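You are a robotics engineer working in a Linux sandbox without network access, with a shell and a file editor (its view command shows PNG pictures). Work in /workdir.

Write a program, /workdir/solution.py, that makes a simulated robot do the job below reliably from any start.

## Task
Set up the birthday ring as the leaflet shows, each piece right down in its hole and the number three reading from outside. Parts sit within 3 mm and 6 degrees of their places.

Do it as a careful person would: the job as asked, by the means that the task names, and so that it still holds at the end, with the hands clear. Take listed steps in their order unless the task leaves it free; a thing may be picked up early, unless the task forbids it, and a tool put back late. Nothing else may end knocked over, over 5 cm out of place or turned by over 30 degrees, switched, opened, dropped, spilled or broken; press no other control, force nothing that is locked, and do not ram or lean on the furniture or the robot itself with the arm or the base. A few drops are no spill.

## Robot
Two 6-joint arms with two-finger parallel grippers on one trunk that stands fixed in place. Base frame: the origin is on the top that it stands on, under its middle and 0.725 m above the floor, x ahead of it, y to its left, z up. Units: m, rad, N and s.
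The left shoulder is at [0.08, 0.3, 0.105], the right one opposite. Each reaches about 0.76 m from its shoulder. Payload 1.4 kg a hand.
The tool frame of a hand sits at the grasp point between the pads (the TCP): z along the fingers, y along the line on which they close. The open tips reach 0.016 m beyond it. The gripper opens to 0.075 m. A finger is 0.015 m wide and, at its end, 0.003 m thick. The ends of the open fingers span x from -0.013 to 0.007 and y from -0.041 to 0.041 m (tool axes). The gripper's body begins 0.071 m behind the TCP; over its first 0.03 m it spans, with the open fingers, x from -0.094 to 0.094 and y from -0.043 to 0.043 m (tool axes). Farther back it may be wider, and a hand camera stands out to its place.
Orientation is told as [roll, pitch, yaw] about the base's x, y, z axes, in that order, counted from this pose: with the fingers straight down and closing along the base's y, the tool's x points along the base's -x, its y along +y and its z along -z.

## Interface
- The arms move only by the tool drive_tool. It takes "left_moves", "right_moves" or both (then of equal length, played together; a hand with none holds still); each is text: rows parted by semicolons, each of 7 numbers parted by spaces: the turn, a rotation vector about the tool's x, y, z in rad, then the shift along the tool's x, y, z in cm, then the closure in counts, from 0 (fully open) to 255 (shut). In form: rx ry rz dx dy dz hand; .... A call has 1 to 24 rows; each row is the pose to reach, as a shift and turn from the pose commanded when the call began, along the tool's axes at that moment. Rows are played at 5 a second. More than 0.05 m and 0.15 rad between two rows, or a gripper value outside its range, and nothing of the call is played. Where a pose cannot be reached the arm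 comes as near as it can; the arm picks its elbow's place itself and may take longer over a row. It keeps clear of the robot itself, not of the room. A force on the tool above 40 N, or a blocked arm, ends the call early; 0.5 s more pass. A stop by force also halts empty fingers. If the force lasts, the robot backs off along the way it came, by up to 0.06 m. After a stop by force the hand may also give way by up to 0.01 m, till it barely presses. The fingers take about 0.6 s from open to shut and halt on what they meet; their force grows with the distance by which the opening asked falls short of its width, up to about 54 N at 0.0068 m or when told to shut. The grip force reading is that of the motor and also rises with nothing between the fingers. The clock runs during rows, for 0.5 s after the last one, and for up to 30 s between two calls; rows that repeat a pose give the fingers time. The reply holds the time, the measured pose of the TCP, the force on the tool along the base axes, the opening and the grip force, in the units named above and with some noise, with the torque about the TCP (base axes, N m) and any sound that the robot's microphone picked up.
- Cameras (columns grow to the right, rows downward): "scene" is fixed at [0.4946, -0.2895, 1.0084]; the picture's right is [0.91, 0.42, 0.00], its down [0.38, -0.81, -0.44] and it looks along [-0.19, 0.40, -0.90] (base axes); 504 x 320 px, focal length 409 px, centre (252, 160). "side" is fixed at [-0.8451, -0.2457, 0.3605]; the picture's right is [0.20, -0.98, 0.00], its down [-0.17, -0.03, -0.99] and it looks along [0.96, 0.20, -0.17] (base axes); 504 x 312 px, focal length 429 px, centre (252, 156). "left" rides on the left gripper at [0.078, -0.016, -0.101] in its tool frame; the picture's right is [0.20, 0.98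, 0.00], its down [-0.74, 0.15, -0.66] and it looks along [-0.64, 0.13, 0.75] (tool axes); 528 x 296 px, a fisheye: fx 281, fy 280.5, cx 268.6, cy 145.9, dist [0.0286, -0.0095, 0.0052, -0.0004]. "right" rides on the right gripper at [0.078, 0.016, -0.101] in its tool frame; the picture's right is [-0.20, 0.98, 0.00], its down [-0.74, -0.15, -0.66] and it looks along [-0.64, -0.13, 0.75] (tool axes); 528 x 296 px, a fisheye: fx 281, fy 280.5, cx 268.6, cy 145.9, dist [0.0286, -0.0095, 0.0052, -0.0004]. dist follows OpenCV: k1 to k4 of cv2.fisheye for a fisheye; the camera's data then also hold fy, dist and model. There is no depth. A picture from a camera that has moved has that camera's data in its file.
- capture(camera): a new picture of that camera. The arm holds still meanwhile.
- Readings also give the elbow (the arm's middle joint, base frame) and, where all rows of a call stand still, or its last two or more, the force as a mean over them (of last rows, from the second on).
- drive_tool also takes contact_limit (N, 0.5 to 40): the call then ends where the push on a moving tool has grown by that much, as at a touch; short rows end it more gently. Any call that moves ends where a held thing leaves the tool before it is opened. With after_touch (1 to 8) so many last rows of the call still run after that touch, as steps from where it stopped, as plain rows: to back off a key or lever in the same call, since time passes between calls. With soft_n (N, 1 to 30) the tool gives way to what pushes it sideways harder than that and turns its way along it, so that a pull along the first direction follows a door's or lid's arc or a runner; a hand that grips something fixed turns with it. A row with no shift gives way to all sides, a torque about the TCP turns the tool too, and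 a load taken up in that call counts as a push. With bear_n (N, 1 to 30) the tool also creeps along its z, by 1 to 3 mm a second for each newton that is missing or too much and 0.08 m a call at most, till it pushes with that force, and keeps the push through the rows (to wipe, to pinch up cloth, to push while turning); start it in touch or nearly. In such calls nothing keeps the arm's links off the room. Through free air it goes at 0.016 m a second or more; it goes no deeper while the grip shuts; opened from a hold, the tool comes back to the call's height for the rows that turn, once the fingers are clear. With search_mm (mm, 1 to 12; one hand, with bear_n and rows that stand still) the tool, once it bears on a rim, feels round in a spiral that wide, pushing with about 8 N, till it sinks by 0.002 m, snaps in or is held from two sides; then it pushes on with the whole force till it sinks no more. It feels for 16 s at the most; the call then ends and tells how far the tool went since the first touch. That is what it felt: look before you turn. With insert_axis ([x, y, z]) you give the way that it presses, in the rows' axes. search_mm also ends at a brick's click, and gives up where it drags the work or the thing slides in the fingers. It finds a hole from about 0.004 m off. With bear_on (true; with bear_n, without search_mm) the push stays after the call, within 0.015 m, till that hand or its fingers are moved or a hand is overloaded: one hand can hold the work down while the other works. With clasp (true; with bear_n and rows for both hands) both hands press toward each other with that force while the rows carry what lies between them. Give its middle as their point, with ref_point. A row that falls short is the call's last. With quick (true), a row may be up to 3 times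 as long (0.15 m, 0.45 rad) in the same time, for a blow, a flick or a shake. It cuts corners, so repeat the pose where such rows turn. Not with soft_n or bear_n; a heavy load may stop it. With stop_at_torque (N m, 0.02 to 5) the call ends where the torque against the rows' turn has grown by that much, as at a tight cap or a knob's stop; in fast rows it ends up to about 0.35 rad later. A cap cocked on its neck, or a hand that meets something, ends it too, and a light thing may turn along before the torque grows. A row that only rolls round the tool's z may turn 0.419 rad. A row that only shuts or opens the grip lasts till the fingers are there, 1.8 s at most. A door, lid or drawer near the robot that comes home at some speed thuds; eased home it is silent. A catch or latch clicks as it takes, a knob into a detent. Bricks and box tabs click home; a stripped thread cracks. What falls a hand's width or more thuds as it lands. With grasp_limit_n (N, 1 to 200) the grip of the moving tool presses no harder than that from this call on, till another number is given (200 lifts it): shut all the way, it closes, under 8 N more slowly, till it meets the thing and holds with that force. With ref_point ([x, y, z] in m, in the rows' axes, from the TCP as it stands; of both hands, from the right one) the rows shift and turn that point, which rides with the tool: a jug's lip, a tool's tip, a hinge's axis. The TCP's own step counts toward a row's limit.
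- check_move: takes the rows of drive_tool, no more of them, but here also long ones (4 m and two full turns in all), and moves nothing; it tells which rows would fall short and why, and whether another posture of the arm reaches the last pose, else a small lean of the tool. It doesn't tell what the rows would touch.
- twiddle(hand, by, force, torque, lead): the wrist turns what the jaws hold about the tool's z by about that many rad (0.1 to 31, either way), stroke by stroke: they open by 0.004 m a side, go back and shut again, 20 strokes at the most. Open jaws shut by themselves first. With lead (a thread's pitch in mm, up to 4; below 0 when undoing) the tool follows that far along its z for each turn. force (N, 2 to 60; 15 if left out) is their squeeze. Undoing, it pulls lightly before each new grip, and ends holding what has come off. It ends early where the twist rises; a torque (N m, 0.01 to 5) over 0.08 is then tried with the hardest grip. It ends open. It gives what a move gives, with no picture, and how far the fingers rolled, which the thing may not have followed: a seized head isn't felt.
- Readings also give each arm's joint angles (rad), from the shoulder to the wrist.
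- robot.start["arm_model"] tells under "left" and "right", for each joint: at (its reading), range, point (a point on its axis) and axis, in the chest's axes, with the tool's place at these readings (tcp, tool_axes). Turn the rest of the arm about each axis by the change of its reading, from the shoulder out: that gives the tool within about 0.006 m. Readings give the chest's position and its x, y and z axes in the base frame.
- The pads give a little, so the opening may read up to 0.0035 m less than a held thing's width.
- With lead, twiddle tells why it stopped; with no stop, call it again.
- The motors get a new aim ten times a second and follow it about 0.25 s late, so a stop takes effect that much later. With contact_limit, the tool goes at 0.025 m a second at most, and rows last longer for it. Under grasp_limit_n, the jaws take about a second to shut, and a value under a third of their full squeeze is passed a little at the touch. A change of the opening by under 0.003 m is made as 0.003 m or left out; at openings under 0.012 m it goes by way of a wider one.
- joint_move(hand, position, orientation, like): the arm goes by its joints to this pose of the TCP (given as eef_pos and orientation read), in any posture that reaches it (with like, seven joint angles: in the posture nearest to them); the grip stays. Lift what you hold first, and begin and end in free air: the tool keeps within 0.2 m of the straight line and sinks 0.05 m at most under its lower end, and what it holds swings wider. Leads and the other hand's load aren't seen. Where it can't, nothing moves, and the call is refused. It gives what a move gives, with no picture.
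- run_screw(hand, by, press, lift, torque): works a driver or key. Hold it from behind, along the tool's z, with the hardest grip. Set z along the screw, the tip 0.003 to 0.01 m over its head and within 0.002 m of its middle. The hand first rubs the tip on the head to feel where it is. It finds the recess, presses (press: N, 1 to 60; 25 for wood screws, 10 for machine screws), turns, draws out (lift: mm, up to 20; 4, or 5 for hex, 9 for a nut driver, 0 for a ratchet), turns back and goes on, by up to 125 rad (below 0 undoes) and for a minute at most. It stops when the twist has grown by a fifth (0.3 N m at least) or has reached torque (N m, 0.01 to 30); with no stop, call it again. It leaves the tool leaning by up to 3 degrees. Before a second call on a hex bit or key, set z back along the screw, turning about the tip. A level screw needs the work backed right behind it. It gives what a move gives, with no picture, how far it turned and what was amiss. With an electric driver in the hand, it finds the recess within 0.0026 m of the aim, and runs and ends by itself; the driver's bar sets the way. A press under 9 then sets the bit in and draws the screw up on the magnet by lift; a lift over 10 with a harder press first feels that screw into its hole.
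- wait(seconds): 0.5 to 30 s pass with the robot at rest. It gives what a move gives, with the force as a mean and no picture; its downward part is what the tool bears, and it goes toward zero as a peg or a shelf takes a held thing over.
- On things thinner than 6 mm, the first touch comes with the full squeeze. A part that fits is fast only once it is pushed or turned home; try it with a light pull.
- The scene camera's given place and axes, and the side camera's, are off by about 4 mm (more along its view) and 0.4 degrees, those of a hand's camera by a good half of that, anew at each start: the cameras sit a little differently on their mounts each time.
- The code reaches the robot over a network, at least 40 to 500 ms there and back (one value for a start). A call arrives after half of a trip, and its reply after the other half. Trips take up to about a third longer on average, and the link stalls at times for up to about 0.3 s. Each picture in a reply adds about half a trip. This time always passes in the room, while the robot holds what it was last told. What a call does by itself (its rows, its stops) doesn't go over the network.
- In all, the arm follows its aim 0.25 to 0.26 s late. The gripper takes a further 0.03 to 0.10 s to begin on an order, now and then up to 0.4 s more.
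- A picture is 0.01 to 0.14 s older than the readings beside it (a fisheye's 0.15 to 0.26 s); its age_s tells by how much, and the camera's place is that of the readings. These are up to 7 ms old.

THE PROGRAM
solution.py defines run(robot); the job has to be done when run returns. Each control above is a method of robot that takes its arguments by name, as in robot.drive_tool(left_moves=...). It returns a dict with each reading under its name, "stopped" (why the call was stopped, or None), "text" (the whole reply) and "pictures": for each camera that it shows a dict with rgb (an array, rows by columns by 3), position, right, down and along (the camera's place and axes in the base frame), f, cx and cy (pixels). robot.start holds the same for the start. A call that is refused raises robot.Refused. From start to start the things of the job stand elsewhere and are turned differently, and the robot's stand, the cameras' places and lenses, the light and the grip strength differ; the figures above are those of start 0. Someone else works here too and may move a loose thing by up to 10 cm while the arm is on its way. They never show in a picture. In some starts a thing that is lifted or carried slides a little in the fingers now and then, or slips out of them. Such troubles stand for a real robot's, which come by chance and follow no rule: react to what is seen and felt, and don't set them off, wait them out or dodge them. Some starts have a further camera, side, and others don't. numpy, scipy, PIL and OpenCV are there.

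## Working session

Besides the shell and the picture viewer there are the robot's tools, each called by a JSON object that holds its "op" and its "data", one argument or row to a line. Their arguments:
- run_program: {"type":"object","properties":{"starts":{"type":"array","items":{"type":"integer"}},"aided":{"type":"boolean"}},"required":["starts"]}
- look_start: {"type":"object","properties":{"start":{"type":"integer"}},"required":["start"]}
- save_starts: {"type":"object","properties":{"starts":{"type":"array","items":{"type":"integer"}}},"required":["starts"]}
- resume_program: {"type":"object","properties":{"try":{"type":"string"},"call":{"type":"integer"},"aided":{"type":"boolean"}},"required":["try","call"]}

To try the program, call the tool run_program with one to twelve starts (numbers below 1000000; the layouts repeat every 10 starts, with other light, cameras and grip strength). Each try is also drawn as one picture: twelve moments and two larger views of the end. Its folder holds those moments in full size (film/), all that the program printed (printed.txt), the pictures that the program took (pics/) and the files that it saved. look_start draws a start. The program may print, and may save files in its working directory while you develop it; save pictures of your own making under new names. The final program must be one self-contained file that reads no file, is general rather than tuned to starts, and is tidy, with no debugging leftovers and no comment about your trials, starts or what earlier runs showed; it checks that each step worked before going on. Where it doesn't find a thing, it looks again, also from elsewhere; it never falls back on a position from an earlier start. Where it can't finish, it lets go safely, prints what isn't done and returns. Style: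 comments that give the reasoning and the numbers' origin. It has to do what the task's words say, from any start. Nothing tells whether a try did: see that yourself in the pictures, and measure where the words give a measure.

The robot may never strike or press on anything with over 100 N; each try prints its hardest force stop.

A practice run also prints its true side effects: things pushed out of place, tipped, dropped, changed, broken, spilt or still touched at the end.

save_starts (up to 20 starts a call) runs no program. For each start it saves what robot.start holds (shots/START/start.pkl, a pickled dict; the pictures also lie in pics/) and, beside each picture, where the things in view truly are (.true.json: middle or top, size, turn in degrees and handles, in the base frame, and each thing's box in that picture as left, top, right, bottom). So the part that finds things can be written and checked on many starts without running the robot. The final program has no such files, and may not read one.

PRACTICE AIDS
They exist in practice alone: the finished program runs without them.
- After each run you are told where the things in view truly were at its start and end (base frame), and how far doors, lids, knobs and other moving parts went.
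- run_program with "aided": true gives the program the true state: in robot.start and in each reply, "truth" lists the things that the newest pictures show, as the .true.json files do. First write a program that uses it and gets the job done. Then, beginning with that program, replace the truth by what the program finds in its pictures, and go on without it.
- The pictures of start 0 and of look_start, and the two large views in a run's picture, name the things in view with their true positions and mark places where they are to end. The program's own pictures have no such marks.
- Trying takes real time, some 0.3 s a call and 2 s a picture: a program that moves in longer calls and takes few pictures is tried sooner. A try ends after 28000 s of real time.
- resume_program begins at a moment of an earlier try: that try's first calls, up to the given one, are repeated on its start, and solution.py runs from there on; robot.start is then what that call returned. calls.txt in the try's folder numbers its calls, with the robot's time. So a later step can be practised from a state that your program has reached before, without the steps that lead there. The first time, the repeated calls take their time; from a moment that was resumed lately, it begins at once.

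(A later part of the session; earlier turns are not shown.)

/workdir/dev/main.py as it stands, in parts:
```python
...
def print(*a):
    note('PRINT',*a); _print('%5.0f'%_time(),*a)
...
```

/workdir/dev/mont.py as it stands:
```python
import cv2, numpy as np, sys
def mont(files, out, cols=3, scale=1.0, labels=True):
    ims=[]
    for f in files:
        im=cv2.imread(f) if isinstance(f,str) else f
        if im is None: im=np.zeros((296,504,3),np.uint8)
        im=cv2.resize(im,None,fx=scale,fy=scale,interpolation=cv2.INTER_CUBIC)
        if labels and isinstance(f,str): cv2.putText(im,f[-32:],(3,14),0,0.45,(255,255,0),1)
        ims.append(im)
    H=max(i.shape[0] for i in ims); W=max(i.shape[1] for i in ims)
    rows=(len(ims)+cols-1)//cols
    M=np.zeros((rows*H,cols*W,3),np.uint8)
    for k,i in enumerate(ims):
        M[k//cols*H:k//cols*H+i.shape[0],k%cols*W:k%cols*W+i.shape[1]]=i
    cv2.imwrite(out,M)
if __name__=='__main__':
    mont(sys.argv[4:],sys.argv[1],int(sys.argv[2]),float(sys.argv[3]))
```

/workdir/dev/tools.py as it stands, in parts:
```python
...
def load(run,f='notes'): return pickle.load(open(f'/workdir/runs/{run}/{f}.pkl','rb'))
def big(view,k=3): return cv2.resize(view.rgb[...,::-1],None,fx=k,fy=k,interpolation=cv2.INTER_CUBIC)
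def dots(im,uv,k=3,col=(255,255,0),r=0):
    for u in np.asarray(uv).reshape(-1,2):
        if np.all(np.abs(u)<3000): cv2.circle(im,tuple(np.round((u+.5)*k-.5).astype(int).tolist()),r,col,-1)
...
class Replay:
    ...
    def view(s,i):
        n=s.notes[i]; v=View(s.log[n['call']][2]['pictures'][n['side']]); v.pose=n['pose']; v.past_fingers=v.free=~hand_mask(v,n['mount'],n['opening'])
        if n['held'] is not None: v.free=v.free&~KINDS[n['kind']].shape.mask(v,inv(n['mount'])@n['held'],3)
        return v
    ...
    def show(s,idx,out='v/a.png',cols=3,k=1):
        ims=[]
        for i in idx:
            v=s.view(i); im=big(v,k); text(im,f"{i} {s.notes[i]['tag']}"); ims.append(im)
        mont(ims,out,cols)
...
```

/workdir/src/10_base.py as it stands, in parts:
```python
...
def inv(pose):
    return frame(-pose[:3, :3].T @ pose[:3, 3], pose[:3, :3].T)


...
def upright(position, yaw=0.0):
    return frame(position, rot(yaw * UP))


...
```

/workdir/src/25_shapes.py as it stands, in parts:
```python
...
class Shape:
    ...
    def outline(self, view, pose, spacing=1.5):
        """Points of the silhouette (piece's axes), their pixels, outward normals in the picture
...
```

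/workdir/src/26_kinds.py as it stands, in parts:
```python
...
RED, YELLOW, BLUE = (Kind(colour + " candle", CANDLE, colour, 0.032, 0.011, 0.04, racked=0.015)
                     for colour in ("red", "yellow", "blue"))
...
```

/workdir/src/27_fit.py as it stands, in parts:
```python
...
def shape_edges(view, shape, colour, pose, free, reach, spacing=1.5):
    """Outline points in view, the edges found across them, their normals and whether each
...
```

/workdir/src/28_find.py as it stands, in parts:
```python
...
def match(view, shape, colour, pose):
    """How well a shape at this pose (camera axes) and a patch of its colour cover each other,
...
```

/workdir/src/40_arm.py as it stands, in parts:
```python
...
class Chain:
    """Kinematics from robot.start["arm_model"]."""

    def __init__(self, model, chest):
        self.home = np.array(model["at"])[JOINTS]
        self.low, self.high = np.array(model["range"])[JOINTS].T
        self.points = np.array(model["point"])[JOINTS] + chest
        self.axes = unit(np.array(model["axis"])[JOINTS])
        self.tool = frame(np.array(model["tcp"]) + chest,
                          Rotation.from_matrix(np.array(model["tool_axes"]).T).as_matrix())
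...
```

{"op": "run_program", "data": {
  "starts": [3,4,5,6,7,8,10,19],
  "aided": true
}}

```text
start 3: the program ran to its end; ended at 535 s after 389 calls; force stops 0; side effects: none; picture: runs/014_start3/film.png
truly, at the start (base frame, m): birthday ring middle [0.287, 0.081, 0.01], turned -133.0 degrees; candle holder middle [0.482, 0.351, 0.02], turned -51.0 degrees; red birthday candle middle [0.448, 0.221, 0.051], turned -51.0 degrees; candle holder middle [0.44, 0.317, 0.02], turned -51.0 degrees; yellow birthday candle middle [0.533, 0.288, 0.051], turned -51.0 degrees; candle holder middle [0.398, 0.283, 0.02], turned -51.0 degrees; blue birthday candle middle [0.491, 0.254, 0.051], turned -51.0 degrees; wooden number three middle [0.11, -0.083, 0.043], turned -128.0 degrees; wooden fir tree middle [0.144, -0.039, 0.04], turned -128.0 degrees; wooden toadstool middle [0.078, -0.124, 0.037], turned -128.0 degrees; candle tray middle [0.465, 0.286, 0.009], turned -141.0 degrees; figure tray middle [0.111, -0.081, 0.009], turned -128.0 degrees; birthday ring leaflet middle [0.56, -0.089, 0.133], turned -132.0 degrees
truly, at the end (base frame, m): birthday ring middle [0.286, 0.083, 0.01], turned -132.0 degrees; candle holder middle [0.303, 0.167, 0.02], turned -100.0 degrees; red birthday candle middle [0.206, 0.057, 0.056], turned -137.0 degrees; candle holder middle [0.35, 0.027, 0.02], turned -94.0 degrees; yellow birthday candle middle [0.35, 0.027, 0.056], turned -93.0 degrees; candle holder middle [0.206, 0.056, 0.02], turned -15.0 degrees; blue birthday candle middle [0.303, 0.167, 0.056], turned -73.0 degrees; wooden number three middle [0.221, 0.138, 0.043], turned -133.0 degrees; wooden fir tree middle [0.269, 0.0, 0.04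], turned -68.0 degrees; wooden toadstool middle [0.367, 0.11, 0.037], turned -73.0 degrees; figure tray middle [0.112, -0.085, 0.009], turned -127.0 degrees; candle tray middle [0.469, 0.287, 0.009], turned -140.0 degrees; birthday ring leaflet middle [0.56, -0.089, 0.133], turned -132.0 degrees
   30 the candle holder is no longer where it was
  151 the grip on the candle holder reads 0.0283 m

start 4: the program ran to its end; ended at 655 s after 391 calls; force stops 0; side effects: none; picture: runs/014_start4/film.png
truly, at the start (base frame, m): birthday ring middle [0.276, -0.212, 0.01], turned -90.0 degrees; candle holder middle [0.23, 0.15, 0.02], turned 1.0 degrees; red birthday candle middle [0.313, 0.044, 0.051], turned 1.0 degrees; candle holder middle [0.232, 0.096, 0.02], turned 1.0 degrees; yellow birthday candle middle [0.31, 0.152, 0.051], turned 1.0 degrees; candle holder middle [0.233, 0.042, 0.02], turned 1.0 degrees; blue birthday candle middle [0.311, 0.098, 0.051], turned 1.0 degrees; wooden number three middle [0.289, -0.443, 0.043], turned -87.0 degrees; wooden fir tree middle [0.286, -0.387, 0.04], turned -87.0 degrees; wooden toadstool middle [0.292, -0.495, 0.037], turned -87.0 degrees; figure tray middle [0.289, -0.441, 0.009], turned -87.0 degrees; birthday ring leaflet middle [0.607, -0.171, 0.133], turned -91.0 degrees; candle tray middle [0.272, 0.097, 0.009], turned -89.0 degrees
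truly, at the end (base frame, m): birthday ring middle [0.276, -0.213, 0.01], turned -91.0 degrees; candle holder middle [0.235, -0.138, 0.02], turned -30.0 degrees; red birthday candle middle [0.232, -0.286, 0.056], turned -96.0 degrees; candle holder middle [0.361, -0.214, 0.02], turned -57.0 degrees; yellow birthday candle middle [0.361, -0.214, 0.056], turned -46.0 degrees; candle holder middle [0.233, -0.286, 0.02], turned -92.0 degrees; blue birthday candle middle [0.235, -0.138, 0.056], turned -14.0 degrees; wooden number three middle [0.191, -0.213, 0.043], turned -90.0 degrees; wooden fir tree middle [0.318, -0.287, 0.04], turned -10.0 degrees; wooden toadstool middle [0.32, -0.139, 0.037], turned -16.0 degrees; figure tray middle [0.291, -0.441, 0.009], turned -87.0 degrees; candle tray middle [0.272, 0.103, 0.009], turned -88.0 degrees; birthday ring leaflet middle [0.607, -0.171, 0.133], turned -91.0 degrees

start 5: the program ran to its end; ended at 569 s after 385 calls; force stops 0; side effects: none; picture: runs/014_start5/film.png
truly, at the start (base frame, m): birthday ring middle [0.347, 0.14, 0.01], turned -134.0 degrees; candle holder middle [0.515, 0.398, 0.02], turned -46.0 degrees; red birthday candle middle [0.494, 0.266, 0.051], turned -46.0 degrees; candle holder middle [0.476, 0.361, 0.02], turned -46.0 degrees; yellow birthday candle middle [0.571, 0.341, 0.051], turned -46.0 degrees; candle holder middle [0.438, 0.323, 0.02], turned -46.0 degrees; blue birthday candle middle [0.532, 0.304, 0.051], turned -46.0 degrees; wooden number three middle [0.122, -0.076, 0.043], turned -138.0 degrees; wooden fir tree middle [0.164, -0.038, 0.04], turned -138.0 degrees; wooden toadstool middle [0.084, -0.111, 0.037], turned -138.0 degrees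; birthday ring leaflet middle [0.495, -0.165, 0.133], turned -128.0 degrees; candle tray middle [0.504, 0.332, 0.009], turned -136.0 degrees; figure tray middle [0.124, -0.074, 0.009], turned -138.0 degrees
truly, at the end (base frame, m): birthday ring middle [0.347, 0.14, 0.01], turned -134.0 degrees; candle holder middle [0.368, 0.222, 0.02], turned -66.0 degrees; red birthday candle middle [0.266, 0.117, 0.056], turned -120.0 degrees; candle holder middle [0.408, 0.08, 0.02], turned -91.0 degrees; yellow birthday candle middle [0.408, 0.08, 0.056], turned -91.0 degrees; candle holder middle [0.266, 0.117, 0.02], turned -89.0 degrees; blue birthday candle middle [0.368, 0.221, 0.056], turned -60.0 degrees; wooden number three middle [0.285, 0.198, 0.043], turned -137.0 degrees; wooden fir tree middle [0.326, 0.057, 0.04], turned -58.0 degrees; wooden toadstool middle [0.429, 0.163, 0.037], turned -63.0 degrees; birthday ring leaflet middle [0.495, -0.165, 0.133], turned -128.0 degrees; candle tray middle [0.509, 0.332, 0.009], turned -135.0 degrees; figure tray middle [0.124, -0.077, 0.009], turned -137.0 degrees

start 6: the program ran to its end; ended at 572 s after 351 calls; force stops 0; side effects: none; picture: runs/014_start6/film.png
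truly, at the start (base frame, m): birthday ring middle [0.293, 0.098, 0.01], turned -140.0 degrees; candle holder middle [0.464, 0.347, 0.02], turned -36.0 degrees; red birthday candle middle [0.466, 0.212, 0.051], turned -36.0 degrees; candle holder middle [0.432, 0.303, 0.02], turned -36.0 degrees; yellow birthday candle middle [0.529, 0.3, 0.051], turned -36.0 degrees; candle holder middle [0.401, 0.259, 0.02], turned -36.0 degrees; blue birthday candle middle [0.498, 0.256, 0.051], turned -36.0 degrees; wooden number three middle [0.099, -0.089, 0.043], turned -138.0 degrees; wooden fir tree middle [0.14, -0.051, 0.04], turned -138.0 degrees; wooden toadstool middle [0.06, -0.124, 0.037], turned -138.0 degrees; candle tray middle [0.465, 0.279, 0.009], turned -126.0 degrees; figure tray middle [0.1, -0.087, 0.009], turned -138.0 degrees; birthday ring leaflet middle [0.563, -0.09, 0.133], turned -131.0 degrees
truly, at the end (base frame, m): birthday ring middle [0.295, 0.097, 0.01], turned -140.0 degrees; candle holder middle [0.212, 0.082, 0.02], turned -109.0 degrees; red birthday candle middle [0.466, 0.212, 0.051], turned -36.0 degrees; candle holder middle [0.325, 0.177, 0.02], turned -43.0 degrees; yellow birthday candle middle [0.529, 0.3, 0.051], turned -36.0 degrees; candle holder middle [0.35, 0.032, 0.02], turned -104.0 degrees; blue birthday candle middle [0.498, 0.256, 0.051], turned -36.0 degrees; wooden number three middle [0.188, 0.158, 0.019], turned -121.0 degrees; wooden fir tree middle [0.266, 0.017, 0.04], turned -71.0 degrees; wooden toadstool middle [0.379, 0.112, 0.037], turned -59.0 degrees; figure tray middle [0.102, -0.089, 0.009], turned -139.0 degrees; birthday ring leaflet middle [0.563, -0.09, 0.133], turned -131.0 degrees
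  381 the number three is not in its hole
  444 no number three is to be seen
  507 no number three is to be seen
  571 no number three is to be seen
  572 TROUBLE gave up

start 7: the program ran to its end; ended at 584 s after 409 calls; force stops 0; side effects: none; picture: runs/014_start7/film.png
truly, at the start (base frame, m): birthday ring middle [0.332, 0.14, 0.01], turned -140.0 degrees; candle holder middle [0.523, 0.4, 0.02], turned -47.0 degrees; red birthday candle middle [0.498, 0.268, 0.051], turned -47.0 degrees; candle holder middle [0.483, 0.363, 0.02], turned -47.0 degrees; yellow birthday candle middle [0.577, 0.341, 0.051], turned -47.0 degrees; candle holder middle [0.444, 0.326, 0.02], turned -47.0 degrees; blue birthday candle middle [0.538, 0.304, 0.051], turned -47.0 degrees; wooden number three middle [0.122, -0.074, 0.043], turned -144.0 degrees; wooden fir tree middle [0.167, -0.041, 0.04], turned -144.0 degrees; wooden toadstool middle [0.08, -0.104, 0.037], turned -144.0 degrees; birthday ring leaflet middle [0.508, -0.179, 0.133], turned -137.0 degrees; candle tray middle [0.511, 0.334, 0.009], turned -137.0 degrees; figure tray middle [0.124, -0.073, 0.009], turned -144.0 degrees
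truly, at the end (base frame, m): birthday ring middle [0.332, 0.139, 0.01], turned -140.0 degrees; candle holder middle [0.361, 0.219, 0.02], turned -90.0 degrees; red birthday candle middle [0.248, 0.124, 0.056], turned -125.0 degrees; candle holder middle [0.387, 0.074, 0.02], turned -97.0 degrees; yellow birthday candle middle [0.386, 0.075, 0.056], turned -97.0 degrees; candle holder middle [0.248, 0.124, 0.02], turned -92.0 degrees; blue birthday candle middle [0.361, 0.219, 0.056], turned -63.0 degrees; wooden number three middle [0.276, 0.203, 0.043], turned -140.0 degrees; wooden fir tree middle [0.303, 0.059, 0.04], turned -55.0 degrees; wooden toadstool middle [0.415, 0.155, 0.037], turned -69.0 degrees; birthday ring leaflet middle [0.508, -0.179, 0.133], turned -137.0 degrees; candle tray middle [0.516, 0.335, 0.009], turned -136.0 degrees; figure tray middle [0.124, -0.075, 0.009], turned -144.0 degrees
  101 the grip on the candle holder reads 0.0283 m

start 8: the program ran to its end; ended at 519 s after 346 calls; force stops 0; side effects: none; picture: runs/014_start8/film.png
truly, at the start (base frame, m): birthday ring middle [0.3, 0.118, 0.01], turned -138.0 degrees; candle holder middle [0.471, 0.36, 0.02], turned -37.0 degrees; red birthday candle middle [0.471, 0.226, 0.051], turned -37.0 degrees; candle holder middle [0.439, 0.317, 0.02], turned -37.0 degrees; yellow birthday candle middle [0.535, 0.312, 0.051], turned -37.0 degrees; candle holder middle [0.407, 0.274, 0.02], turned -37.0 degrees; blue birthday candle middle [0.503, 0.269, 0.051], turned -37.0 degrees; wooden number three middle [0.114, -0.083, 0.043], turned -136.0 degrees; wooden fir tree middle [0.155, -0.044, 0.04], turned -136.0 degrees; wooden toadstool middle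 [0.077, -0.119, 0.037], turned -136.0 degrees; candle tray middle [0.471, 0.293, 0.009], turned -127.0 degrees; birthday ring leaflet middle [0.495, -0.188, 0.133], turned -134.0 degrees; figure tray middle [0.116, -0.082, 0.009], turned -136.0 degrees
truly, at the end (base frame, m): birthday ring middle [0.3, 0.119, 0.01], turned -138.0 degrees; candle holder middle [0.326, 0.2, 0.02], turned -70.0 degrees; red birthday candle middle [0.217, 0.101, 0.056], turned -119.0 degrees; candle holder middle [0.357, 0.056, 0.02], turned -89.0 degrees; yellow birthday candle middle [0.357, 0.056, 0.056], turned -96.0 degrees; candle holder middle [0.217, 0.101, 0.02], turned -90.0 degrees; blue birthday candle middle [0.327, 0.2, 0.056], turned -59.0 degrees; wooden number three middle [0.242, 0.181, 0.043], turned -140.0 degrees; wooden fir tree middle [0.274, 0.038, 0.04], turned -62.0 degrees; wooden toadstool middle [0.384, 0.137, 0.037], turned -67.0 degrees; birthday ring leaflet middle [0.495, -0.188, 0.133], turned -134.0 degrees; candle tray middle [0.474, 0.295, 0.009], turned -126.0 degrees; figure tray middle [0.116, -0.083, 0.009], turned -136.0 degrees

start 10: the program ran to its end; ended at 408 s after 312 calls; force stops 0; side effects: party candle red is still touched; picture: runs/014_start10/film.png
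truly, at the start (base frame, m): birthday ring middle [0.311, 0.101, 0.01], turned -128.0 degrees; candle holder middle [0.48, 0.353, 0.02], turned -45.0 degrees; red birthday candle middle [0.46, 0.22, 0.051], turned -45.0 degrees; candle holder middle [0.442, 0.315, 0.02], turned -45.0 degrees; yellow birthday candle middle [0.537, 0.296, 0.051], turned -45.0 degrees; candle holder middle [0.404, 0.276, 0.02], turned -45.0 degrees; blue birthday candle middle [0.499, 0.258, 0.051], turned -45.0 degrees; wooden number three middle [0.103, -0.084, 0.043], turned -136.0 degrees; wooden fir tree middle [0.143, -0.044, 0.04], turned -136.0 degrees; wooden toadstool middle [0.066, -0.12, 0.037], turned -136.0 degrees; candle tray middle [0.47, 0.286, 0.009], turned -135.0 degrees; birthday ring leaflet middle [0.505, -0.162, 0.133], turned -133.0 degrees; figure tray middle [0.104, -0.082, 0.009], turned -136.0 degrees
truly, at the end (base frame, m): birthday ring middle [0.311, 0.101, 0.01], turned -128.0 degrees; candle holder middle [0.323, 0.186, 0.02], turned -49.0 degrees; red birthday candle middle [0.286, 0.172, 0.139], turned -136.0 degrees; candle holder middle [0.378, 0.049, 0.02], turned -84.0 degrees; yellow birthday candle middle [0.537, 0.296, 0.051], turned -45.0 degrees; candle holder middle [0.232, 0.07, 0.02], turned -93.0 degrees; blue birthday candle middle [0.499, 0.258, 0.051], turned -45.0 degrees; wooden number three middle [0.243, 0.153, 0.043], turned -130.0 degrees; wooden fir tree middle [0.299, 0.017, 0.04], turned -69.0 degrees; wooden toadstool middle [0.39, 0.133, 0.037], turned -63.0 degrees; candle tray middle [0.47, 0.286, 0.009], turned -135.0 degrees; birthday ring leaflet middle [0.505, -0.162, 0.133], turned -133.0 degrees; figure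 tray middle [0.104, -0.085, 0.009], turned -135.0 degrees
  129 the candle holder is no longer where it was
  391 something holds the hand back
  399 the red candle is not in the fingers as it should be
  403 the red candle is not in the fingers as it should be
  406 the red candle is not in the fingers as it should be
  408 TROUBLE gave up

start 19: the program ran to its end; ended at 588 s after 357 calls; force stops 0; side effects: none; picture: runs/014_start19/film.png
truly, at the start (base frame, m): birthday ring middle [0.291, 0.114, 0.01], turned -123.0 degrees; candle holder middle [0.472, 0.361, 0.02], turned -42.0 degrees; red birthday candle middle [0.46, 0.227, 0.051], turned -42.0 degrees; candle holder middle [0.436, 0.32, 0.02], turned -42.0 degrees; yellow birthday candle middle [0.532, 0.307, 0.051], turned -42.0 degrees; candle holder middle [0.4, 0.28, 0.02], turned -42.0 degrees; blue birthday candle middle [0.496, 0.267, 0.051], turned -42.0 degrees; wooden number three middle [0.106, -0.078, 0.043], turned -135.0 degrees; wooden fir tree middle [0.146, -0.038, 0.04], turned -135.0 degrees; wooden toadstool middle [0.069, -0.114, 0.037], turned -135.0 degrees; candle tray middle [0.466, 0.294, 0.009], turned -132.0 degrees; birthday ring leaflet middle [0.496, -0.145, 0.133], turned -145.0 degrees; figure tray middle [0.108, -0.076, 0.009], turned -135.0 degrees
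truly, at the end (base frame, m): birthday ring middle [0.292, 0.114, 0.01], turned -124.0 degrees; candle holder middle [0.298, 0.199, 0.02], turned -71.0 degrees; red birthday candle middle [0.216, 0.078, 0.056], turned -136.0 degrees; candle holder middle [0.362, 0.067, 0.02], turned -90.0 degrees; yellow birthday candle middle [0.363, 0.067, 0.056], turned -89.0 degrees; candle holder middle [0.216, 0.077, 0.02], turned -106.0 degrees; blue birthday candle middle [0.298, 0.199, 0.056], turned -62.0 degrees; wooden number three middle [0.22, 0.161, 0.043], turned -125.0 degrees; wooden fir tree middle [0.286, 0.03, 0.04], turned -70.0 degrees; wooden toadstool middle [0.368, 0.152, 0.037], turned -62.0 degrees; birthday ring leaflet middle [0.496, -0.145, 0.133], turned -145.0 degrees; candle tray middle [0.469, 0.295, 0.009], turned -131.0 degrees; figure tray middle [0.108, -0.079, 0.009], turned -135.0 degrees
```

```bash
cd /workdir; grep -B42 -m1 "not in its hole" runs/014_start6/notes.txt | cut -c1-140; echo; grep -B22 -A14 -m1 "holds the hand" runs/014_start10/notes.txt | cut -c1-140; for s in 3 7; do echo; grep -B14 -A12 -m1 "0.0283" runs/014_start$s/notes.txt | grep -v " pic " | cut -c1-140; done; grep -h heard runs/014*/notes.txt | head
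```

```text
  268 mouth 0.83 1.0 [ 0.2 -0.1 -0.5] foot [-1.4 -0.2 20.1]
  271 pic 45 hover call 194
  271 mouth 0.84 1.0 [-0.1 -0.2 -0.6] foot [1.9 1.1 5.6]
  280 steer 11 [-0.8  0.1 -0.7]
  281  pressed [ 1.8 -0.8 -0.6]
  284  twisted [ 1.  -0.4 -2.7] [-1.   0.5  0.5]
  287  twisted [ 0.6 -0.4 -8.7] [-5.4  3.8 -1.7]
  290  twisted [ -0.5  -0.1 -14.6] [ 2.2 -1.2 10.4]
  295 pic 46 place call 214
  295 seat toadstool 0.93 [ 0.6  0.6 -0.4] [ 0.8 -1.   0. ]
  300 pic 47 find call 216
  300 plan 5.1 [-52.4  15. ]
  303 pic 48 take_hold call 218
  303 pick number three 0.8901 [ 86.  -90.   12.8] [  3.4   1.7 -46.7] [ 0.   1.  -0.7]
  307 pic 49 take_hold call 222
  307 pick number three 0.9304 [ 87.2 -89.3  12.1] [ -7.    0.5 -21.6] [-0.2  0.1 -0.3]
  310 pic 50 take_hold call 225
  310 pick number three 0.8492 [ 88.3 -88.2  12.3] [-1.   0.4  0.7] [ 0.  -0.2 -0.3]
  322 pic 51 view_ring call 232
  322 ring 0.82 [ 1.4 -1.5  1.1] [ 0.2 -0.2 -0.5]
  322 held 0.75 [ 4.  -0.6 -0.9] [-0.7 -4.7 -0.2] 9.8
  322 place plan 4.0514 [-100.9   -0.5]
  331 pic 52 hover call 237
  331 held 0.79 [-0.2 -0.   0.2] [ 0.6 -0.1  1.7] 9.8
  331 mouth 0.76 1.0 [1.8 0.8 1.2] foot [-0.9 16.4 75. ]
  338 pic 53 hover call 240
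  338 mouth 0.77 1.0 [ 2.  -1.8 -0.3] foot [-1.3  3.2  1.7]
  341 steer 4 [ 0.1  0.4 -1. ]
  343  pressed [ 0.  -0.4 -1.5]
  346  twisted [-0.3 -0.6 -4.6] [-4.7  0.7 -0.2]
  349  twisted [-0.5  1.1 -8.4] [ 3.8 -2.3  1.7]
  351  twisted [ -1.9   0.4 -13.1] [-3.4  1.8 18.8]
  357 pic 54 place call 253
  357 seat number three 0.22 [-0.1  0.  -2. ] [-1.9 -1.6  0.9]
  362 pic 55 view_ring call 255
  362 ring 0.84 [-4.  -6.  -1.1] [-0.3 -0.  -0.1]
  367 pic 56 view_ring call 257
  370 pic 57 view_ring call 260
  375 pic 58 view_ring call 263
  375 ring 0.84 [-0.9  9.1 -0.7] [-0.1  0.1 -0.7]
  381 pic 59 view_ring call 265
  381 ring 0.74 [-1.2  0.5 -0.4] [0.2 0.4 0.2]
  381 PRINT the number three is not in its hole

  351 pic 57 take_hold call 253
  351 pick red candle 0.8424 [472.1 224.3   6.5] [ -3.4   0.1 -19.7] [-0.2  0.1  0. ]
  354 pic 58 take_hold call 256
  354 pick red candle 0.8977 [472.2 223.8  12. ] [1.2 0.5 6.5] [-0.  -0.1  0.4]
  364 steer 12 [-0.1 -0.5  0.5]
  364 pic 59 take_hold call 269
  364 pick red candle 0.8587 [472.5 222.6  15.2] [0.3 0.5 3.7] [-0.  -0.1  0.5]
  367 steer 4 [-1.  -0.2  0.7]
  367 pic 60 take_hold call 274
  367 pick red candle 0.8122 [471.8 221.5  21.2] [-0.5  0.1  6.8] [-0.  -0.2  0.5]
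  373 steer 7 [0.3 0.2 1.3]
  373 pic 61 take_hold call 282
  373 pick red candle 0.8343 [470.5 220.7  25.6] [-0.1 -0.1  5.9] [-0.1  0.   0.8]
  382 pic 62 view_ring call 288
  382 ring 0.86 [ 1.7 -1.8 -0.4] [-0.4 -0.3 -0.2]
  382 held 0.76 [ 2.2 -0.5 -1.9] [-0.2 -0.6  0.4] 10.9
  382 place plan 0.0 [   0.  -178.9]
  388 pic 63 hover call 292
  388 held 0.66 [-1.  -0.2 -1.5] [-0.6  2.   0.1] 10.9
  388 mouth 0.8 0.56 [-1.1  1.7  1.7] foot [ 6.7 -3.3 17.5]
  391 pic 64 hover call 295
  391 mouth 0.8 0.72 [ 2.6  1.4 -6.4] foot [ 3.5 -2.8 14.6]
  391 PRINT something holds the hand back
  399 pic 65 view_ring call 302
  399 ring 0.83 [-0.6 -2.7  6. ] [-0.4  0.6  0.1]
  399 held 0.37 [-3.6  1.6 -2.3] [ 0.9  0.8 -0.6] 11.1
  399 PRINT the red candle is not in the fingers as it should be
  403 pic 66 view_ring call 306
  403 ring 0.82 [-0.4  0.1  0.1] [ 0.1  0.  -0. ]
  403 held 0.39 [-1.8  1.7 -2.7] [ 1.1 -2.5 -0.8] 11.1
  403 PRINT the red candle is not in the fingers as it should be
  406 pic 67 view_ring call 310
  406 ring 0.84 [-0.5  0.2  0.1] [ 0.2 -0.  -0.1]
  406 held 0.4 [-2.4  1.7 -2.4] [ 1.1 -2.2 -0.9] 11.1
  406 PRINT the red candle is not in the fingers as it should be
  408 PRINT TROUBLE gave up

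  121  pressed [ 1.5  0.8 -3.4]
  124  twisted [ 1.9  0.9 -5.1] [ 0.7 -0.8  1.6]
  127  twisted [ 1.4  0.2 -9.3] [-5.2  4.5 -1.5]
  129  twisted [  0.5   0.  -15.3] [-5.6  3.7  9.3]
  134 seat candle holder 0.87 [0.2 0.2 0.4] [-0.1 -0.6  0. ]
  138 plan 0.0 [ 0. 15.]
  141 pick candle holder 0.8345 [487.7 351.1   3.4] [  7.5  -1.6 -43.1] [0.1 0.1 0.4]
  145 pick candle holder 0.8935 [486.9 352.2   3.6] [ -6.8  -1.4 -23.2] [-0.1  0.2  0.2]
  148 pick candle holder 0.9189 [486.4 352.6   4.3] [0.7 0.2 1.9] [-0.1  0.2 -0.1]
  151 PRINT the grip on the candle holder reads 0.0283 m
  158 plan 0.0 [ 0. 15.]
  161 pick candle holder 0.7379 [484.8 351.4   3.6] [  6.1   2.6 -44.7] [-0.   0.6  0.2]
  164 pick candle holder 0.8529 [485.8 352.5   5. ] [ -4.6  -1.6 -20.1] [-0.  -0.2  0. ]
  168 pick candle holder 0.9243 [483.7 353.1   3.9] [-3.6 -0.2 -1.3] [-0.2  0.  -0.1]
  173 steer 7 [ 0.1 -0.2  1.3]
  173 pick candle holder 0.9405 [483.9 352.3   5.1] [0.2 0.5 2.5] [-0.1  0.5 -0.2]
  178 steer 6 [ 1.3  0.6 -0.9]

   77  twisted [ -0.8  -0.2 -15.7] [-2.6  3.6 16.3]
   82 seat candle holder 0.84 [-0.2 -0.2  0.4] [ 0.1  0.1 -0. ]
   86 plan 0.0 [ 0. 15.]
   89 pick candle holder 0.9726 [487.6 367.1   5.4] [  5.2   0.6 -41.8] [0.3 0.3 0.6]
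   93 pick candle holder 0.9471 [487.5 366.5   5.8] [ -4.8  -0.  -18.6] [-0.   0.3 -0.3]
   96 pick candle holder 0.8641 [486.1 366.6   5.7] [-2.3 -0.9 -1.5] [-0.1 -0.2 -0.3]
   98 steer 1 [-0.3 -0.5  0.8]
   98 pick candle holder 0.875 [486.7 366.8   6.4] [ 0.5 -0.6  1.3] [-0.1 -0.  -0.3]
  101 PRINT the grip on the candle holder reads 0.0283 m
  108 plan 0.0 [ 0. 15.]
  111 pick candle holder 0.8425 [486.6 365.8   5.3] [  3.4   1.3 -44.2] [0.3 0.1 0.6]
  115 pick candle holder 0.9118 [486.4 365.9   5.9] [ -6.1  -0.7 -20.6] [ 0.2 -0.2  0. ]
  118 pick candle holder 0.8689 [486.9 365.6   6.3] [0.3 0.4 0.3] [-0.1 -0.  -0. ]
  128 ring 0.91 [-1.5 -1.1 -0.7] [ 0.  -0.2  0.2]
  128 held 0.92 [-1.2  0.1 -0.2] [0.2 0.1 0.1] 15.1
  128 place plan 0.0 [0. 0.]
```

```bash
cd /workdir && cat > /tmp/a.py <<'E'
exec(open('dev/tools.py').read())
R=Replay('014_start6'); R.show([50,51,52,53,54,55],'v/a.png',2)
for c in range(225,254):
    n,kw,r=R.log[c]
    if n=='drive_tool': print(c,len(kw['left_moves'].split(';')),r['time'],np.array(r['left_eef_pos'])*1e3,r['left_gripper_width'],r['left_ft_force'],np.degrees(r['left_joint angles'])[[0,1,3,4,5,6]],[k for k in r if k not in R.log[225-1][2]], r['stopped'])
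    else: print(c,[(t['name'],t.get('middle'),t.get('turned')) for t in r['truth'] if 'three' in t['name']])
print(R.log[232][2]['truth'][0])
R=Replay('014_start10'); R.show([57,58,61,62,63,65],'v/b.png',2)
E
python3 /tmp/a.py
```

```text
225 [('wooden number three', None, None)]
226 3 311.4 [ 85.9 -99.1  68. ] 0.0098 [0.9, -4.4, 4.2] [ 85.71  24.12  87.32  56.49  77.41 -47.9 ] ['left_mean force', 'right_mean force'] None
227 3 312.6 [ 86.8 -99.8  73.4] 0.0098 [-1.0, 2.8, -3.4] [ 85.49  24.12  86.17  57.58  77.41 -47.9 ] [] None
228 4 314.0 [  85.8 -100.2   83. ] 0.0098 [0.8, -1.4, -3.2] [ 85.71  24.01  84.    59.87  77.41 -48.01] [] None
229 4 315.5 [ 86.2 -99.3 103.5] 0.0098 [0.7, -0.9, -2.7] [ 85.6   23.61  79.98  64.29  77.41 -48.13] [] None
230 24 321.1 [251.  143.4 174.7] 0.0098 [0.0, 0.5, 0.6] [38.5  -7.68 99.58 74.08 88.81  0.11] [] None
231 3 322.3 [251.2 143.  155. ] 0.0098 [-0.2, -0.6, 1.6] [ 38.5   -3.72 100.5   74.2   88.81   0.17] ['left_mean force', 'right_mean force'] None
232 [('wooden number three', None, None)]
233 24 327.5 [239.2 168.6 192.3] 0.0098 [-3.5, -0.7, -3.9] [  29.11  -17.07  103.42   86.8    66.18 -101.13] ['left hand out of reach, approached as far as the arm can'] None
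234 3 328.7 [243.7 164.5 167. ] 0.0098 [3.6, -1.2, 2.4] [  29.39  -17.48  109.61   80.67   66.18 -101.13] ['left_mean force', 'right_mean force'] None
235 2 329.7 [243.9 162.9 161.7] 0.0098 [4.1, -0.3, 2.9] [  29.68  -17.59  110.98   79.3    66.18 -101.13] [] None
236 4 331.1 [245.9 162.  150.5] 0.0098 [1.5, 0.1, 1.3] [  29.68  -17.59  113.62   76.6    66.18 -101.01] ['left_mean force', 'right_mean force'] None
237 [('wooden number three', None, None)]
238 22 336.4 [253.4 158.1  84.1] 0.0098 [-4.2, 2.7, -1.3] [  30.83   -3.78  116.83   73.11   68.18 -107.37] [] None
239 5 338.0 [244.6 163.9  75.5] 0.0098 [3.6, -0.4, 0.8] [  30.88   -5.79  120.49   71.39   68.58 -108.17] [] None
240 [('wooden number three', None, None)]
241 1 339.0 [244.4 164.3  75.6] 0.0098 [4.7, -1.5, 1.2] [  30.88   -5.9   120.61   71.39   68.58 -108.17] [] None
242 1 339.8 [243.2 163.3  76.5] 0.0098 [3.8, -2.0, 1.6] [  31.23   -6.3   120.72   71.51   68.58 -108.12] [] None
243 1 340.6 [242.  163.9  76.7] 0.0098 [4.5, -0.6, 0.7] [  31.28   -6.59  121.01   71.51   68.58 -108.12] [] None
244 1 341.4 [240.7 164.4  75.9] 0.0098 [3.9, -1.8, 2.3] [  31.28   -6.7   121.3    71.51   68.58 -108.12] [] None
245 4 342.8 [241.1 165.9  72.3] 0.0098 [-0.4, -1.7, 3.7] [  30.88   -6.7   122.1    70.59   68.58 -108.12] [] None
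246 12 345.9 [241.8 167.   69. ] 0.0098 [-4.7, 0.7, -0.2] [  30.02   -6.3   122.5    70.47   67.9  -109.89] [] None
247 12 348.9 [233.  155.4  66.9] 0.0098 [3.8, -2.3, 1.7] [ 42.8   -9.51 125.31  64.29  79.13 -93.39] [] None
248 9 351.4 [233.2 155.9  62. ] 0.0098 [-3.4, 1.8, 18.8] [ 43.32  -8.88 126.11  63.2   79.93 -92.48] [] None
249 3 352.6 [242.8 143.9 120.3] 0.0098 [0.4, 1.0, -2.1] [ 44.52 -17.7  120.49  65.09  80.79 -85.49] [] None
250 3 354.0 [242.7 144.3 120.4] 0.0298 [1.5, 0.6, -1.8] [ 44.52 -17.82 120.49  65.2   80.9  -85.43] ['left_mean force', 'right_mean force'] None
251 5 355.6 [240.9 146.2 134.7] 0.0298 [0.6, 0.5, -2.8] [ 44.52 -18.22 117.63  68.58  80.9  -85.49] [] None
252 4 357.0 [237.9 149.8 172.3] 0.0298 [-1.4, 1.1, -4.0] [ 44.4  -18.22 108.92  77.01  80.9  -85.49] [] None
253 [('wooden number three', None, None)]
{'name': 'birthday ring', 'centre': [0.294, 0.098, 0.01], 'size': [0.224, 0.223, 0.019], 'yaw': -140.0, 'tilt': 0, 'foot_top_z': [0.0, 0.019]}
```

View /workdir/v/a.png

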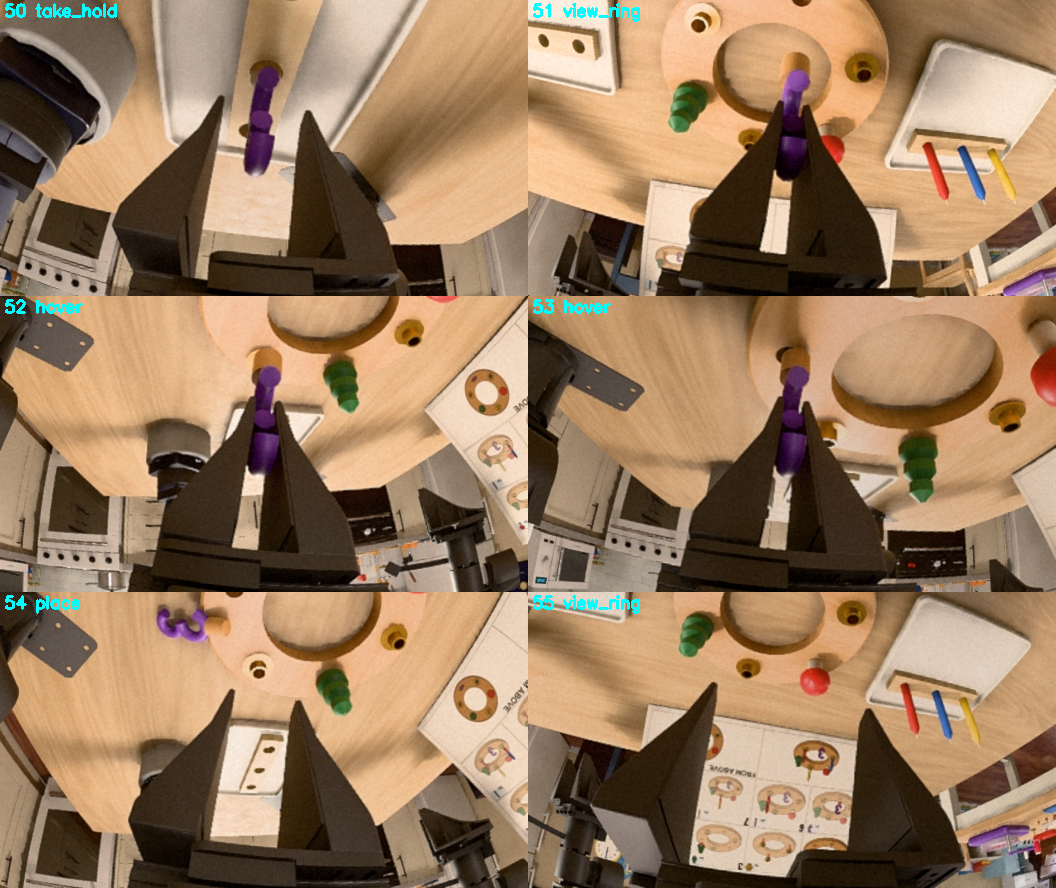

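View /workdir/v/b.png

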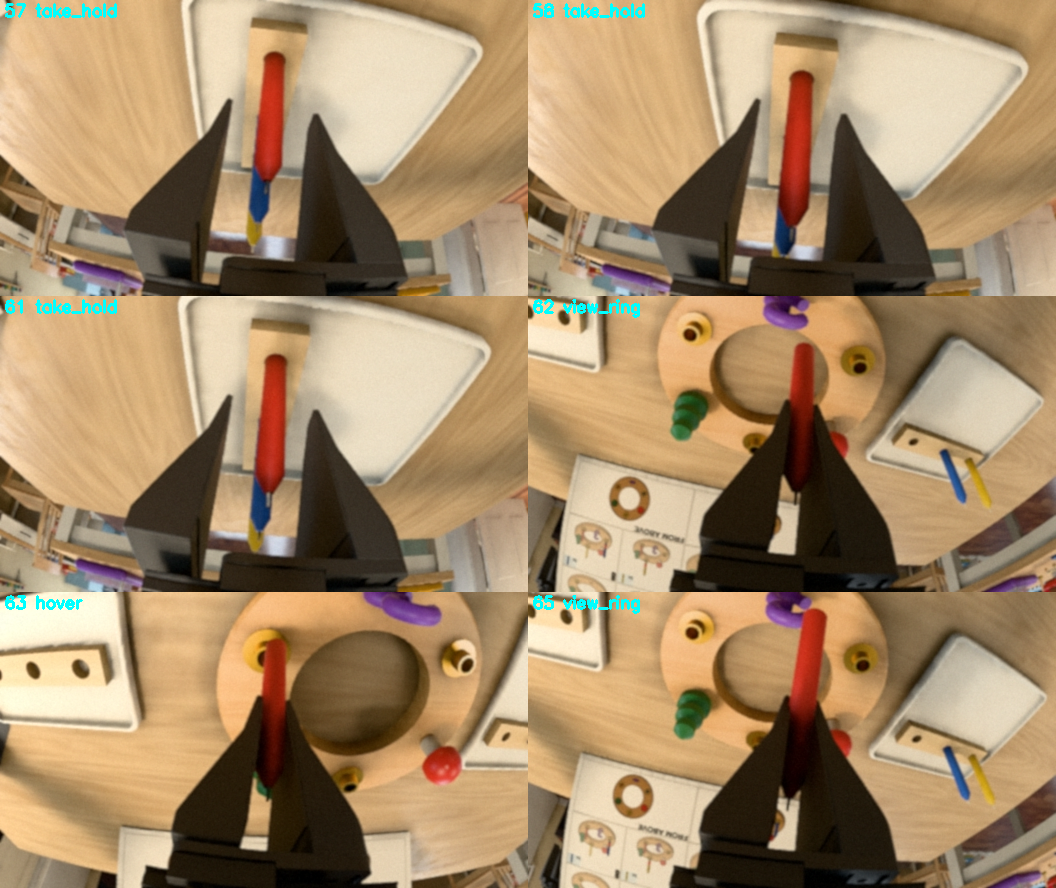

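```bash
cd /workdir && cat > /tmp/a.py <<'E'
exec(open('dev/tools.py').read())
R=Replay('014_start6'); print([l for l in R.log[233][2]['text'].split('\n') if 'reach' in l]); print(np.degrees(R.log[0][2]['arm_model']['left']['range']).T)
print(R.log[233][1]['left_moves'].replace(';','\n')[-700:])
import glob
for f in sorted(glob.glob('runs/01[34]*/log.pkl')):
    L=pickle.load(open(f,'rb')); ks={}
    for c,l in enumerate(L[1:]):
        for k in l[2]:
            if not (k.startswith(('left_','right_','chest')) or 'joints allow' in k or k in('text','stopped','time','pictures','truth','taken')): ks.setdefault(k,[]).append((c+1,l[2][k]))
    print(f,ks)
R=Replay('014_start10'); ims=[]
for i,p in [(57,[472.1,224.3,6.5]),(58,[472.2,223.8,12]),(58,[472.1,224.3,6.5]),(61,[472.1,224.3,6.5])]:
    v=R.view(i); im=big(v,4); loc=inv(v.pose)@upright(np.array(p)/1e3)
    pts,px,n,part=RED.waiting.outline(v,loc); dots(im,px,4,r=1)
    pts,ed,n,found=shape_edges(v,RED.waiting,'red',loc,v.free,4); dots(im,ed[found],4,(0,255,0),1)
    ims.append(im[150:1100,900:1300])
mont(ims,'v/a.png',4)
E
python3 /tmp/a.py
```

```text
['left hand out of reach, approached as far as the arm can: row 20 (row 20: joint 4 at its end (1 is at the shoulder); short by 0.003 m and 0.07 rad)']
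[[-148.  -88.    0.    2.  -88.    2. -118.]
 [ 173.  118.    0.  175.   88.  178.  118.]]
0.6558 0.6652 -4.0808 255
 0.15224 -0.30015 1.04412 0.7785 0.7622 -4.1252 255
 0.14780 -0.33992 1.14297 0.9012 0.8591 -4.1696 255
 0.13729 -0.37285 1.24309 1.0219 0.9592 -4.2040 255
 0.12626 -0.40583 1.34315 1.1427 1.0593 -4.2385 255
 0.10938 -0.43072 1.44406 1.2600 1.1605 -4.2652 255
 0.09182 -0.45546 1.54492 1.3773 1.2616 -4.2918 255
 0.17732 -0.40286 1.56762 1.6511 1.0768 -4.3329 255
 0.26295 -0.34938 1.58799 1.9249 0.8920 -4.3741 255
 0.34869 -0.29504 1.60599 2.1987 0.7072 -4.4153 255
 0.43449 -0.23984 1.62161 2.4725 0.5224 -4.4564 255
 0.52033 -0.18380 1.63482 2.7463 0.3376 -4.4976 255
 0.48877 -0.18333 1.64323 2.6999 0.7483 -1.6127 255
 0.45716 -0.18283 1.65139 2.6534 1.1591 1.2721 255
runs/013_start0/log.pkl {}
runs/013_start1/log.pkl {}
runs/013_start2/log.pkl {}
runs/013_start4/log.pkl {}
runs/014_start10/log.pkl {}
runs/014_start19/log.pkl {}
runs/014_start3/log.pkl {}
runs/014_start4/log.pkl {}
runs/014_start5/log.pkl {}
runs/014_start6/log.pkl {'left hand out of reach, approached as far as the arm can': [(233, 'row 20 (row 20: joint 4 at its end (1 is at the shoulder); short by 0.003 m and 0.07 rad)')]}
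runs/014_start7/log.pkl {}
runs/014_start8/log.pkl {}
```

View /workdir/v/a.png

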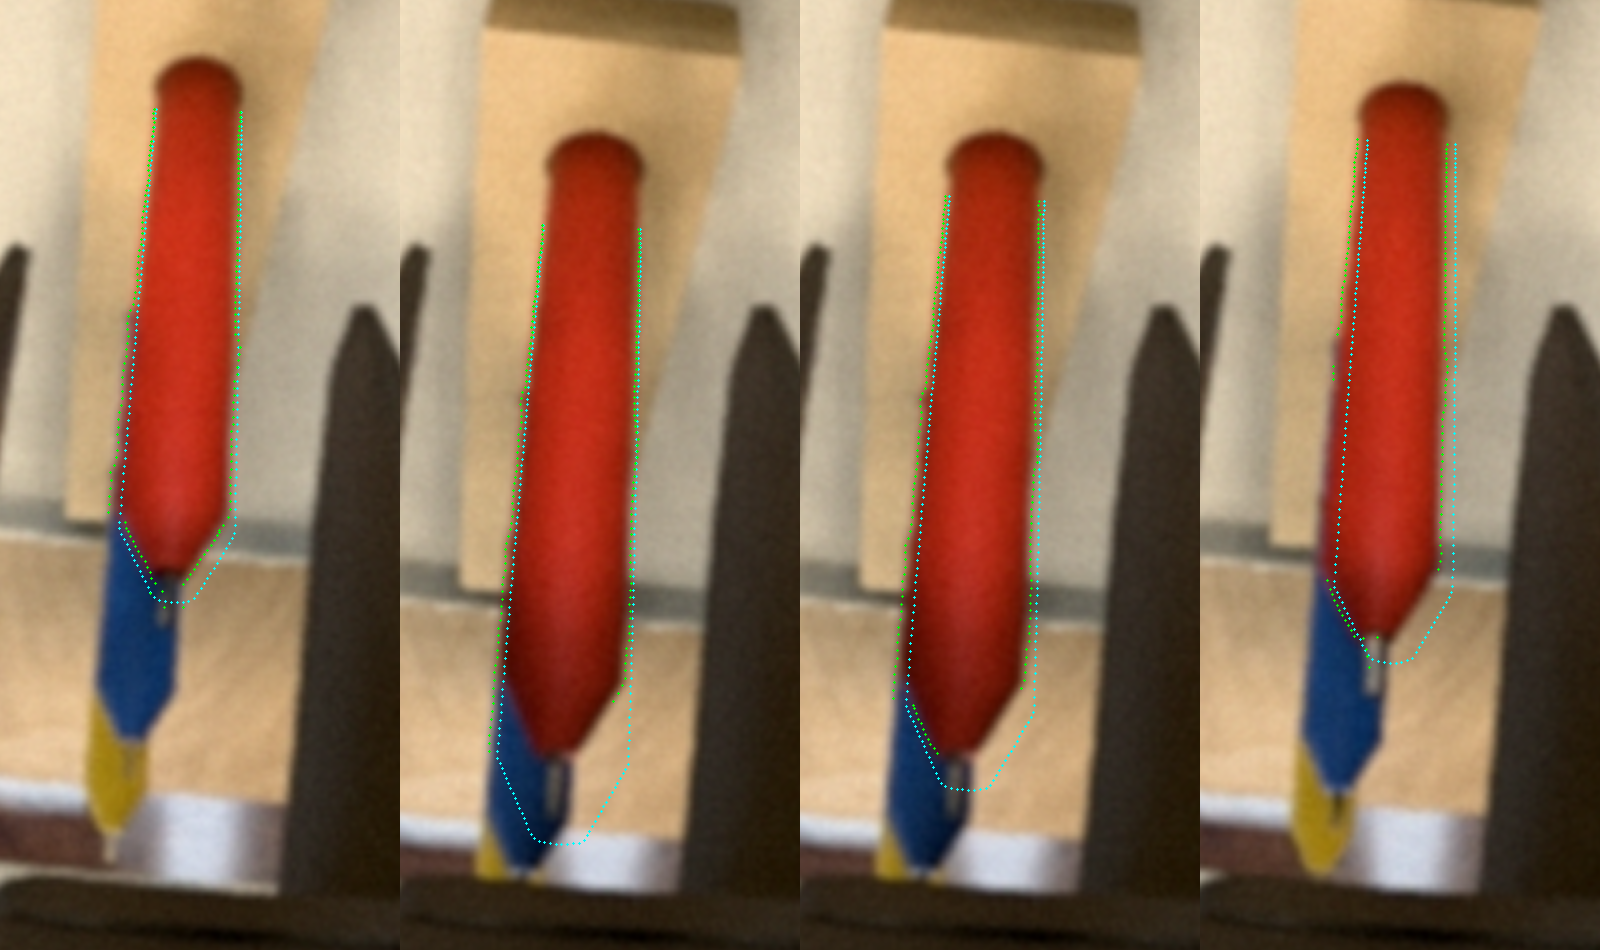

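```bash
cd /workdir && cat > /tmp/a.py <<'E'
import glob,re,numpy as np
for f in sorted(glob.glob('runs/01[34]*/notes.txt')):
    out=[];kind=None
    for l in open(f):
        m=re.match(r'\s*\d+ pick (\D+) ',l)
        if m: kind=m.group(1)
        if re.match(r'\s*\d+ held',l):
            v=[float(x) for x in re.findall(r'-?\d+\.?\d*',l)]
            if v[1]<0.72 or max(map(abs,v[2:5]))>2.5 or max(map(abs,v[5:8]))>3: out.append(kind+':'+l.strip())
    print(f,sum(' pressed' in l for l in open(f)),sum(' pick ' in l for l in open(f))); print('   '+'\n   '.join(out))
E
python3 /tmp/a.py; grep -h "seat .*candle " runs/014*/notes.txt | grep -v holder | awk '{print $3,$5,$6,$7,$8,$9}' | head -70 | column -c 200
```

```text
runs/013_start0/notes.txt 10 33
   candle holder:108 held 0.85 [-2.7 -0.2 -0.9] [-0.9  2.2  0.2] 14.8
   number three:320 held 0.8 [ 3.9  0.5 -0.8] [ 1.4 -3.6  0.3] 9.5
runs/013_start1/notes.txt 9 28
   number three:295 held 0.84 [ 2.7 -0.4 -0.7] [-0.  -3.   1.5] 9.6
runs/013_start2/notes.txt 9 31
   number three:315 held 0.75 [ 3.  -0.5 -2.4] [-0.2 -3.7 -0.1] 9.6
runs/013_start4/notes.txt 5 20
   number three:371 held 0.93 [ 3.7  0.2 -1.5] [-0.1 -4.2 -1.1] 9.8
runs/014_start10/notes.txt 6 24
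   number three:307 held 0.7 [ 4.1 -0.4 -1.9] [-0.2 -5.   1.5] 9.6
   number three:315 held 0.71 [-3.1 -0.   1.8] [ 0.   4.6 -0.2] 9.6
   red candle:388 held 0.66 [-1.  -0.2 -1.5] [-0.6  2.   0.1] 10.9
   red candle:399 held 0.37 [-3.6  1.6 -2.3] [ 0.9  0.8 -0.6] 11.1
   red candle:403 held 0.39 [-1.8  1.7 -2.7] [ 1.1 -2.5 -0.8] 11.1
   red candle:406 held 0.4 [-2.4  1.7 -2.4] [ 1.1 -2.2 -0.9] 11.1
runs/014_start19/notes.txt 9 28
   number three:353 held 0.74 [ 2.7  0.1 -1. ] [ 0.5 -3.4  0.3] 9.5
runs/014_start3/notes.txt 9 33
   number three:339 held 0.64 [ 4.2 -0.1  0.2] [-0.  -3.4  0.4] 9.7
runs/014_start4/notes.txt 9 34
   toadstool:307 held 0.91 [3.  0.  0.6] [ 0.2 -2.5 -0.8] 34.4
   number three:374 held 0.9 [ 3.4 -0.4 -1.3] [-0.8 -4.1  0. ] 9.8
   red candle:479 held 0.99 [ 2.7 -0.1  1.7] [-0.4 -2.1 -0. ] 10.9
   yellow candle:547 held 0.89 [ 3.5 -0.3  1.4] [-0.9 -4.3  0.1] 11.5
runs/014_start5/notes.txt 10 29
   number three:328 held 0.72 [ 4.1 -0.3 -1.8] [-0.2 -5.2  1.1] 9.7
   yellow candle:440 held 1.0 [ 2.6 -0.1  1.2] [ 0.  -3.5  0.1] 11.3
runs/014_start6/notes.txt 6 20
   number three:322 held 0.75 [ 4.  -0.6 -0.9] [-0.7 -4.7 -0.2] 9.8
runs/014_start7/notes.txt 9 39
   number three:344 held 0.74 [ 3.1 -0.4 -2.5] [-0.2 -4.8  1.2] 9.6
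runs/014_start8/notes.txt 9 27
   bash: column: command not found
```

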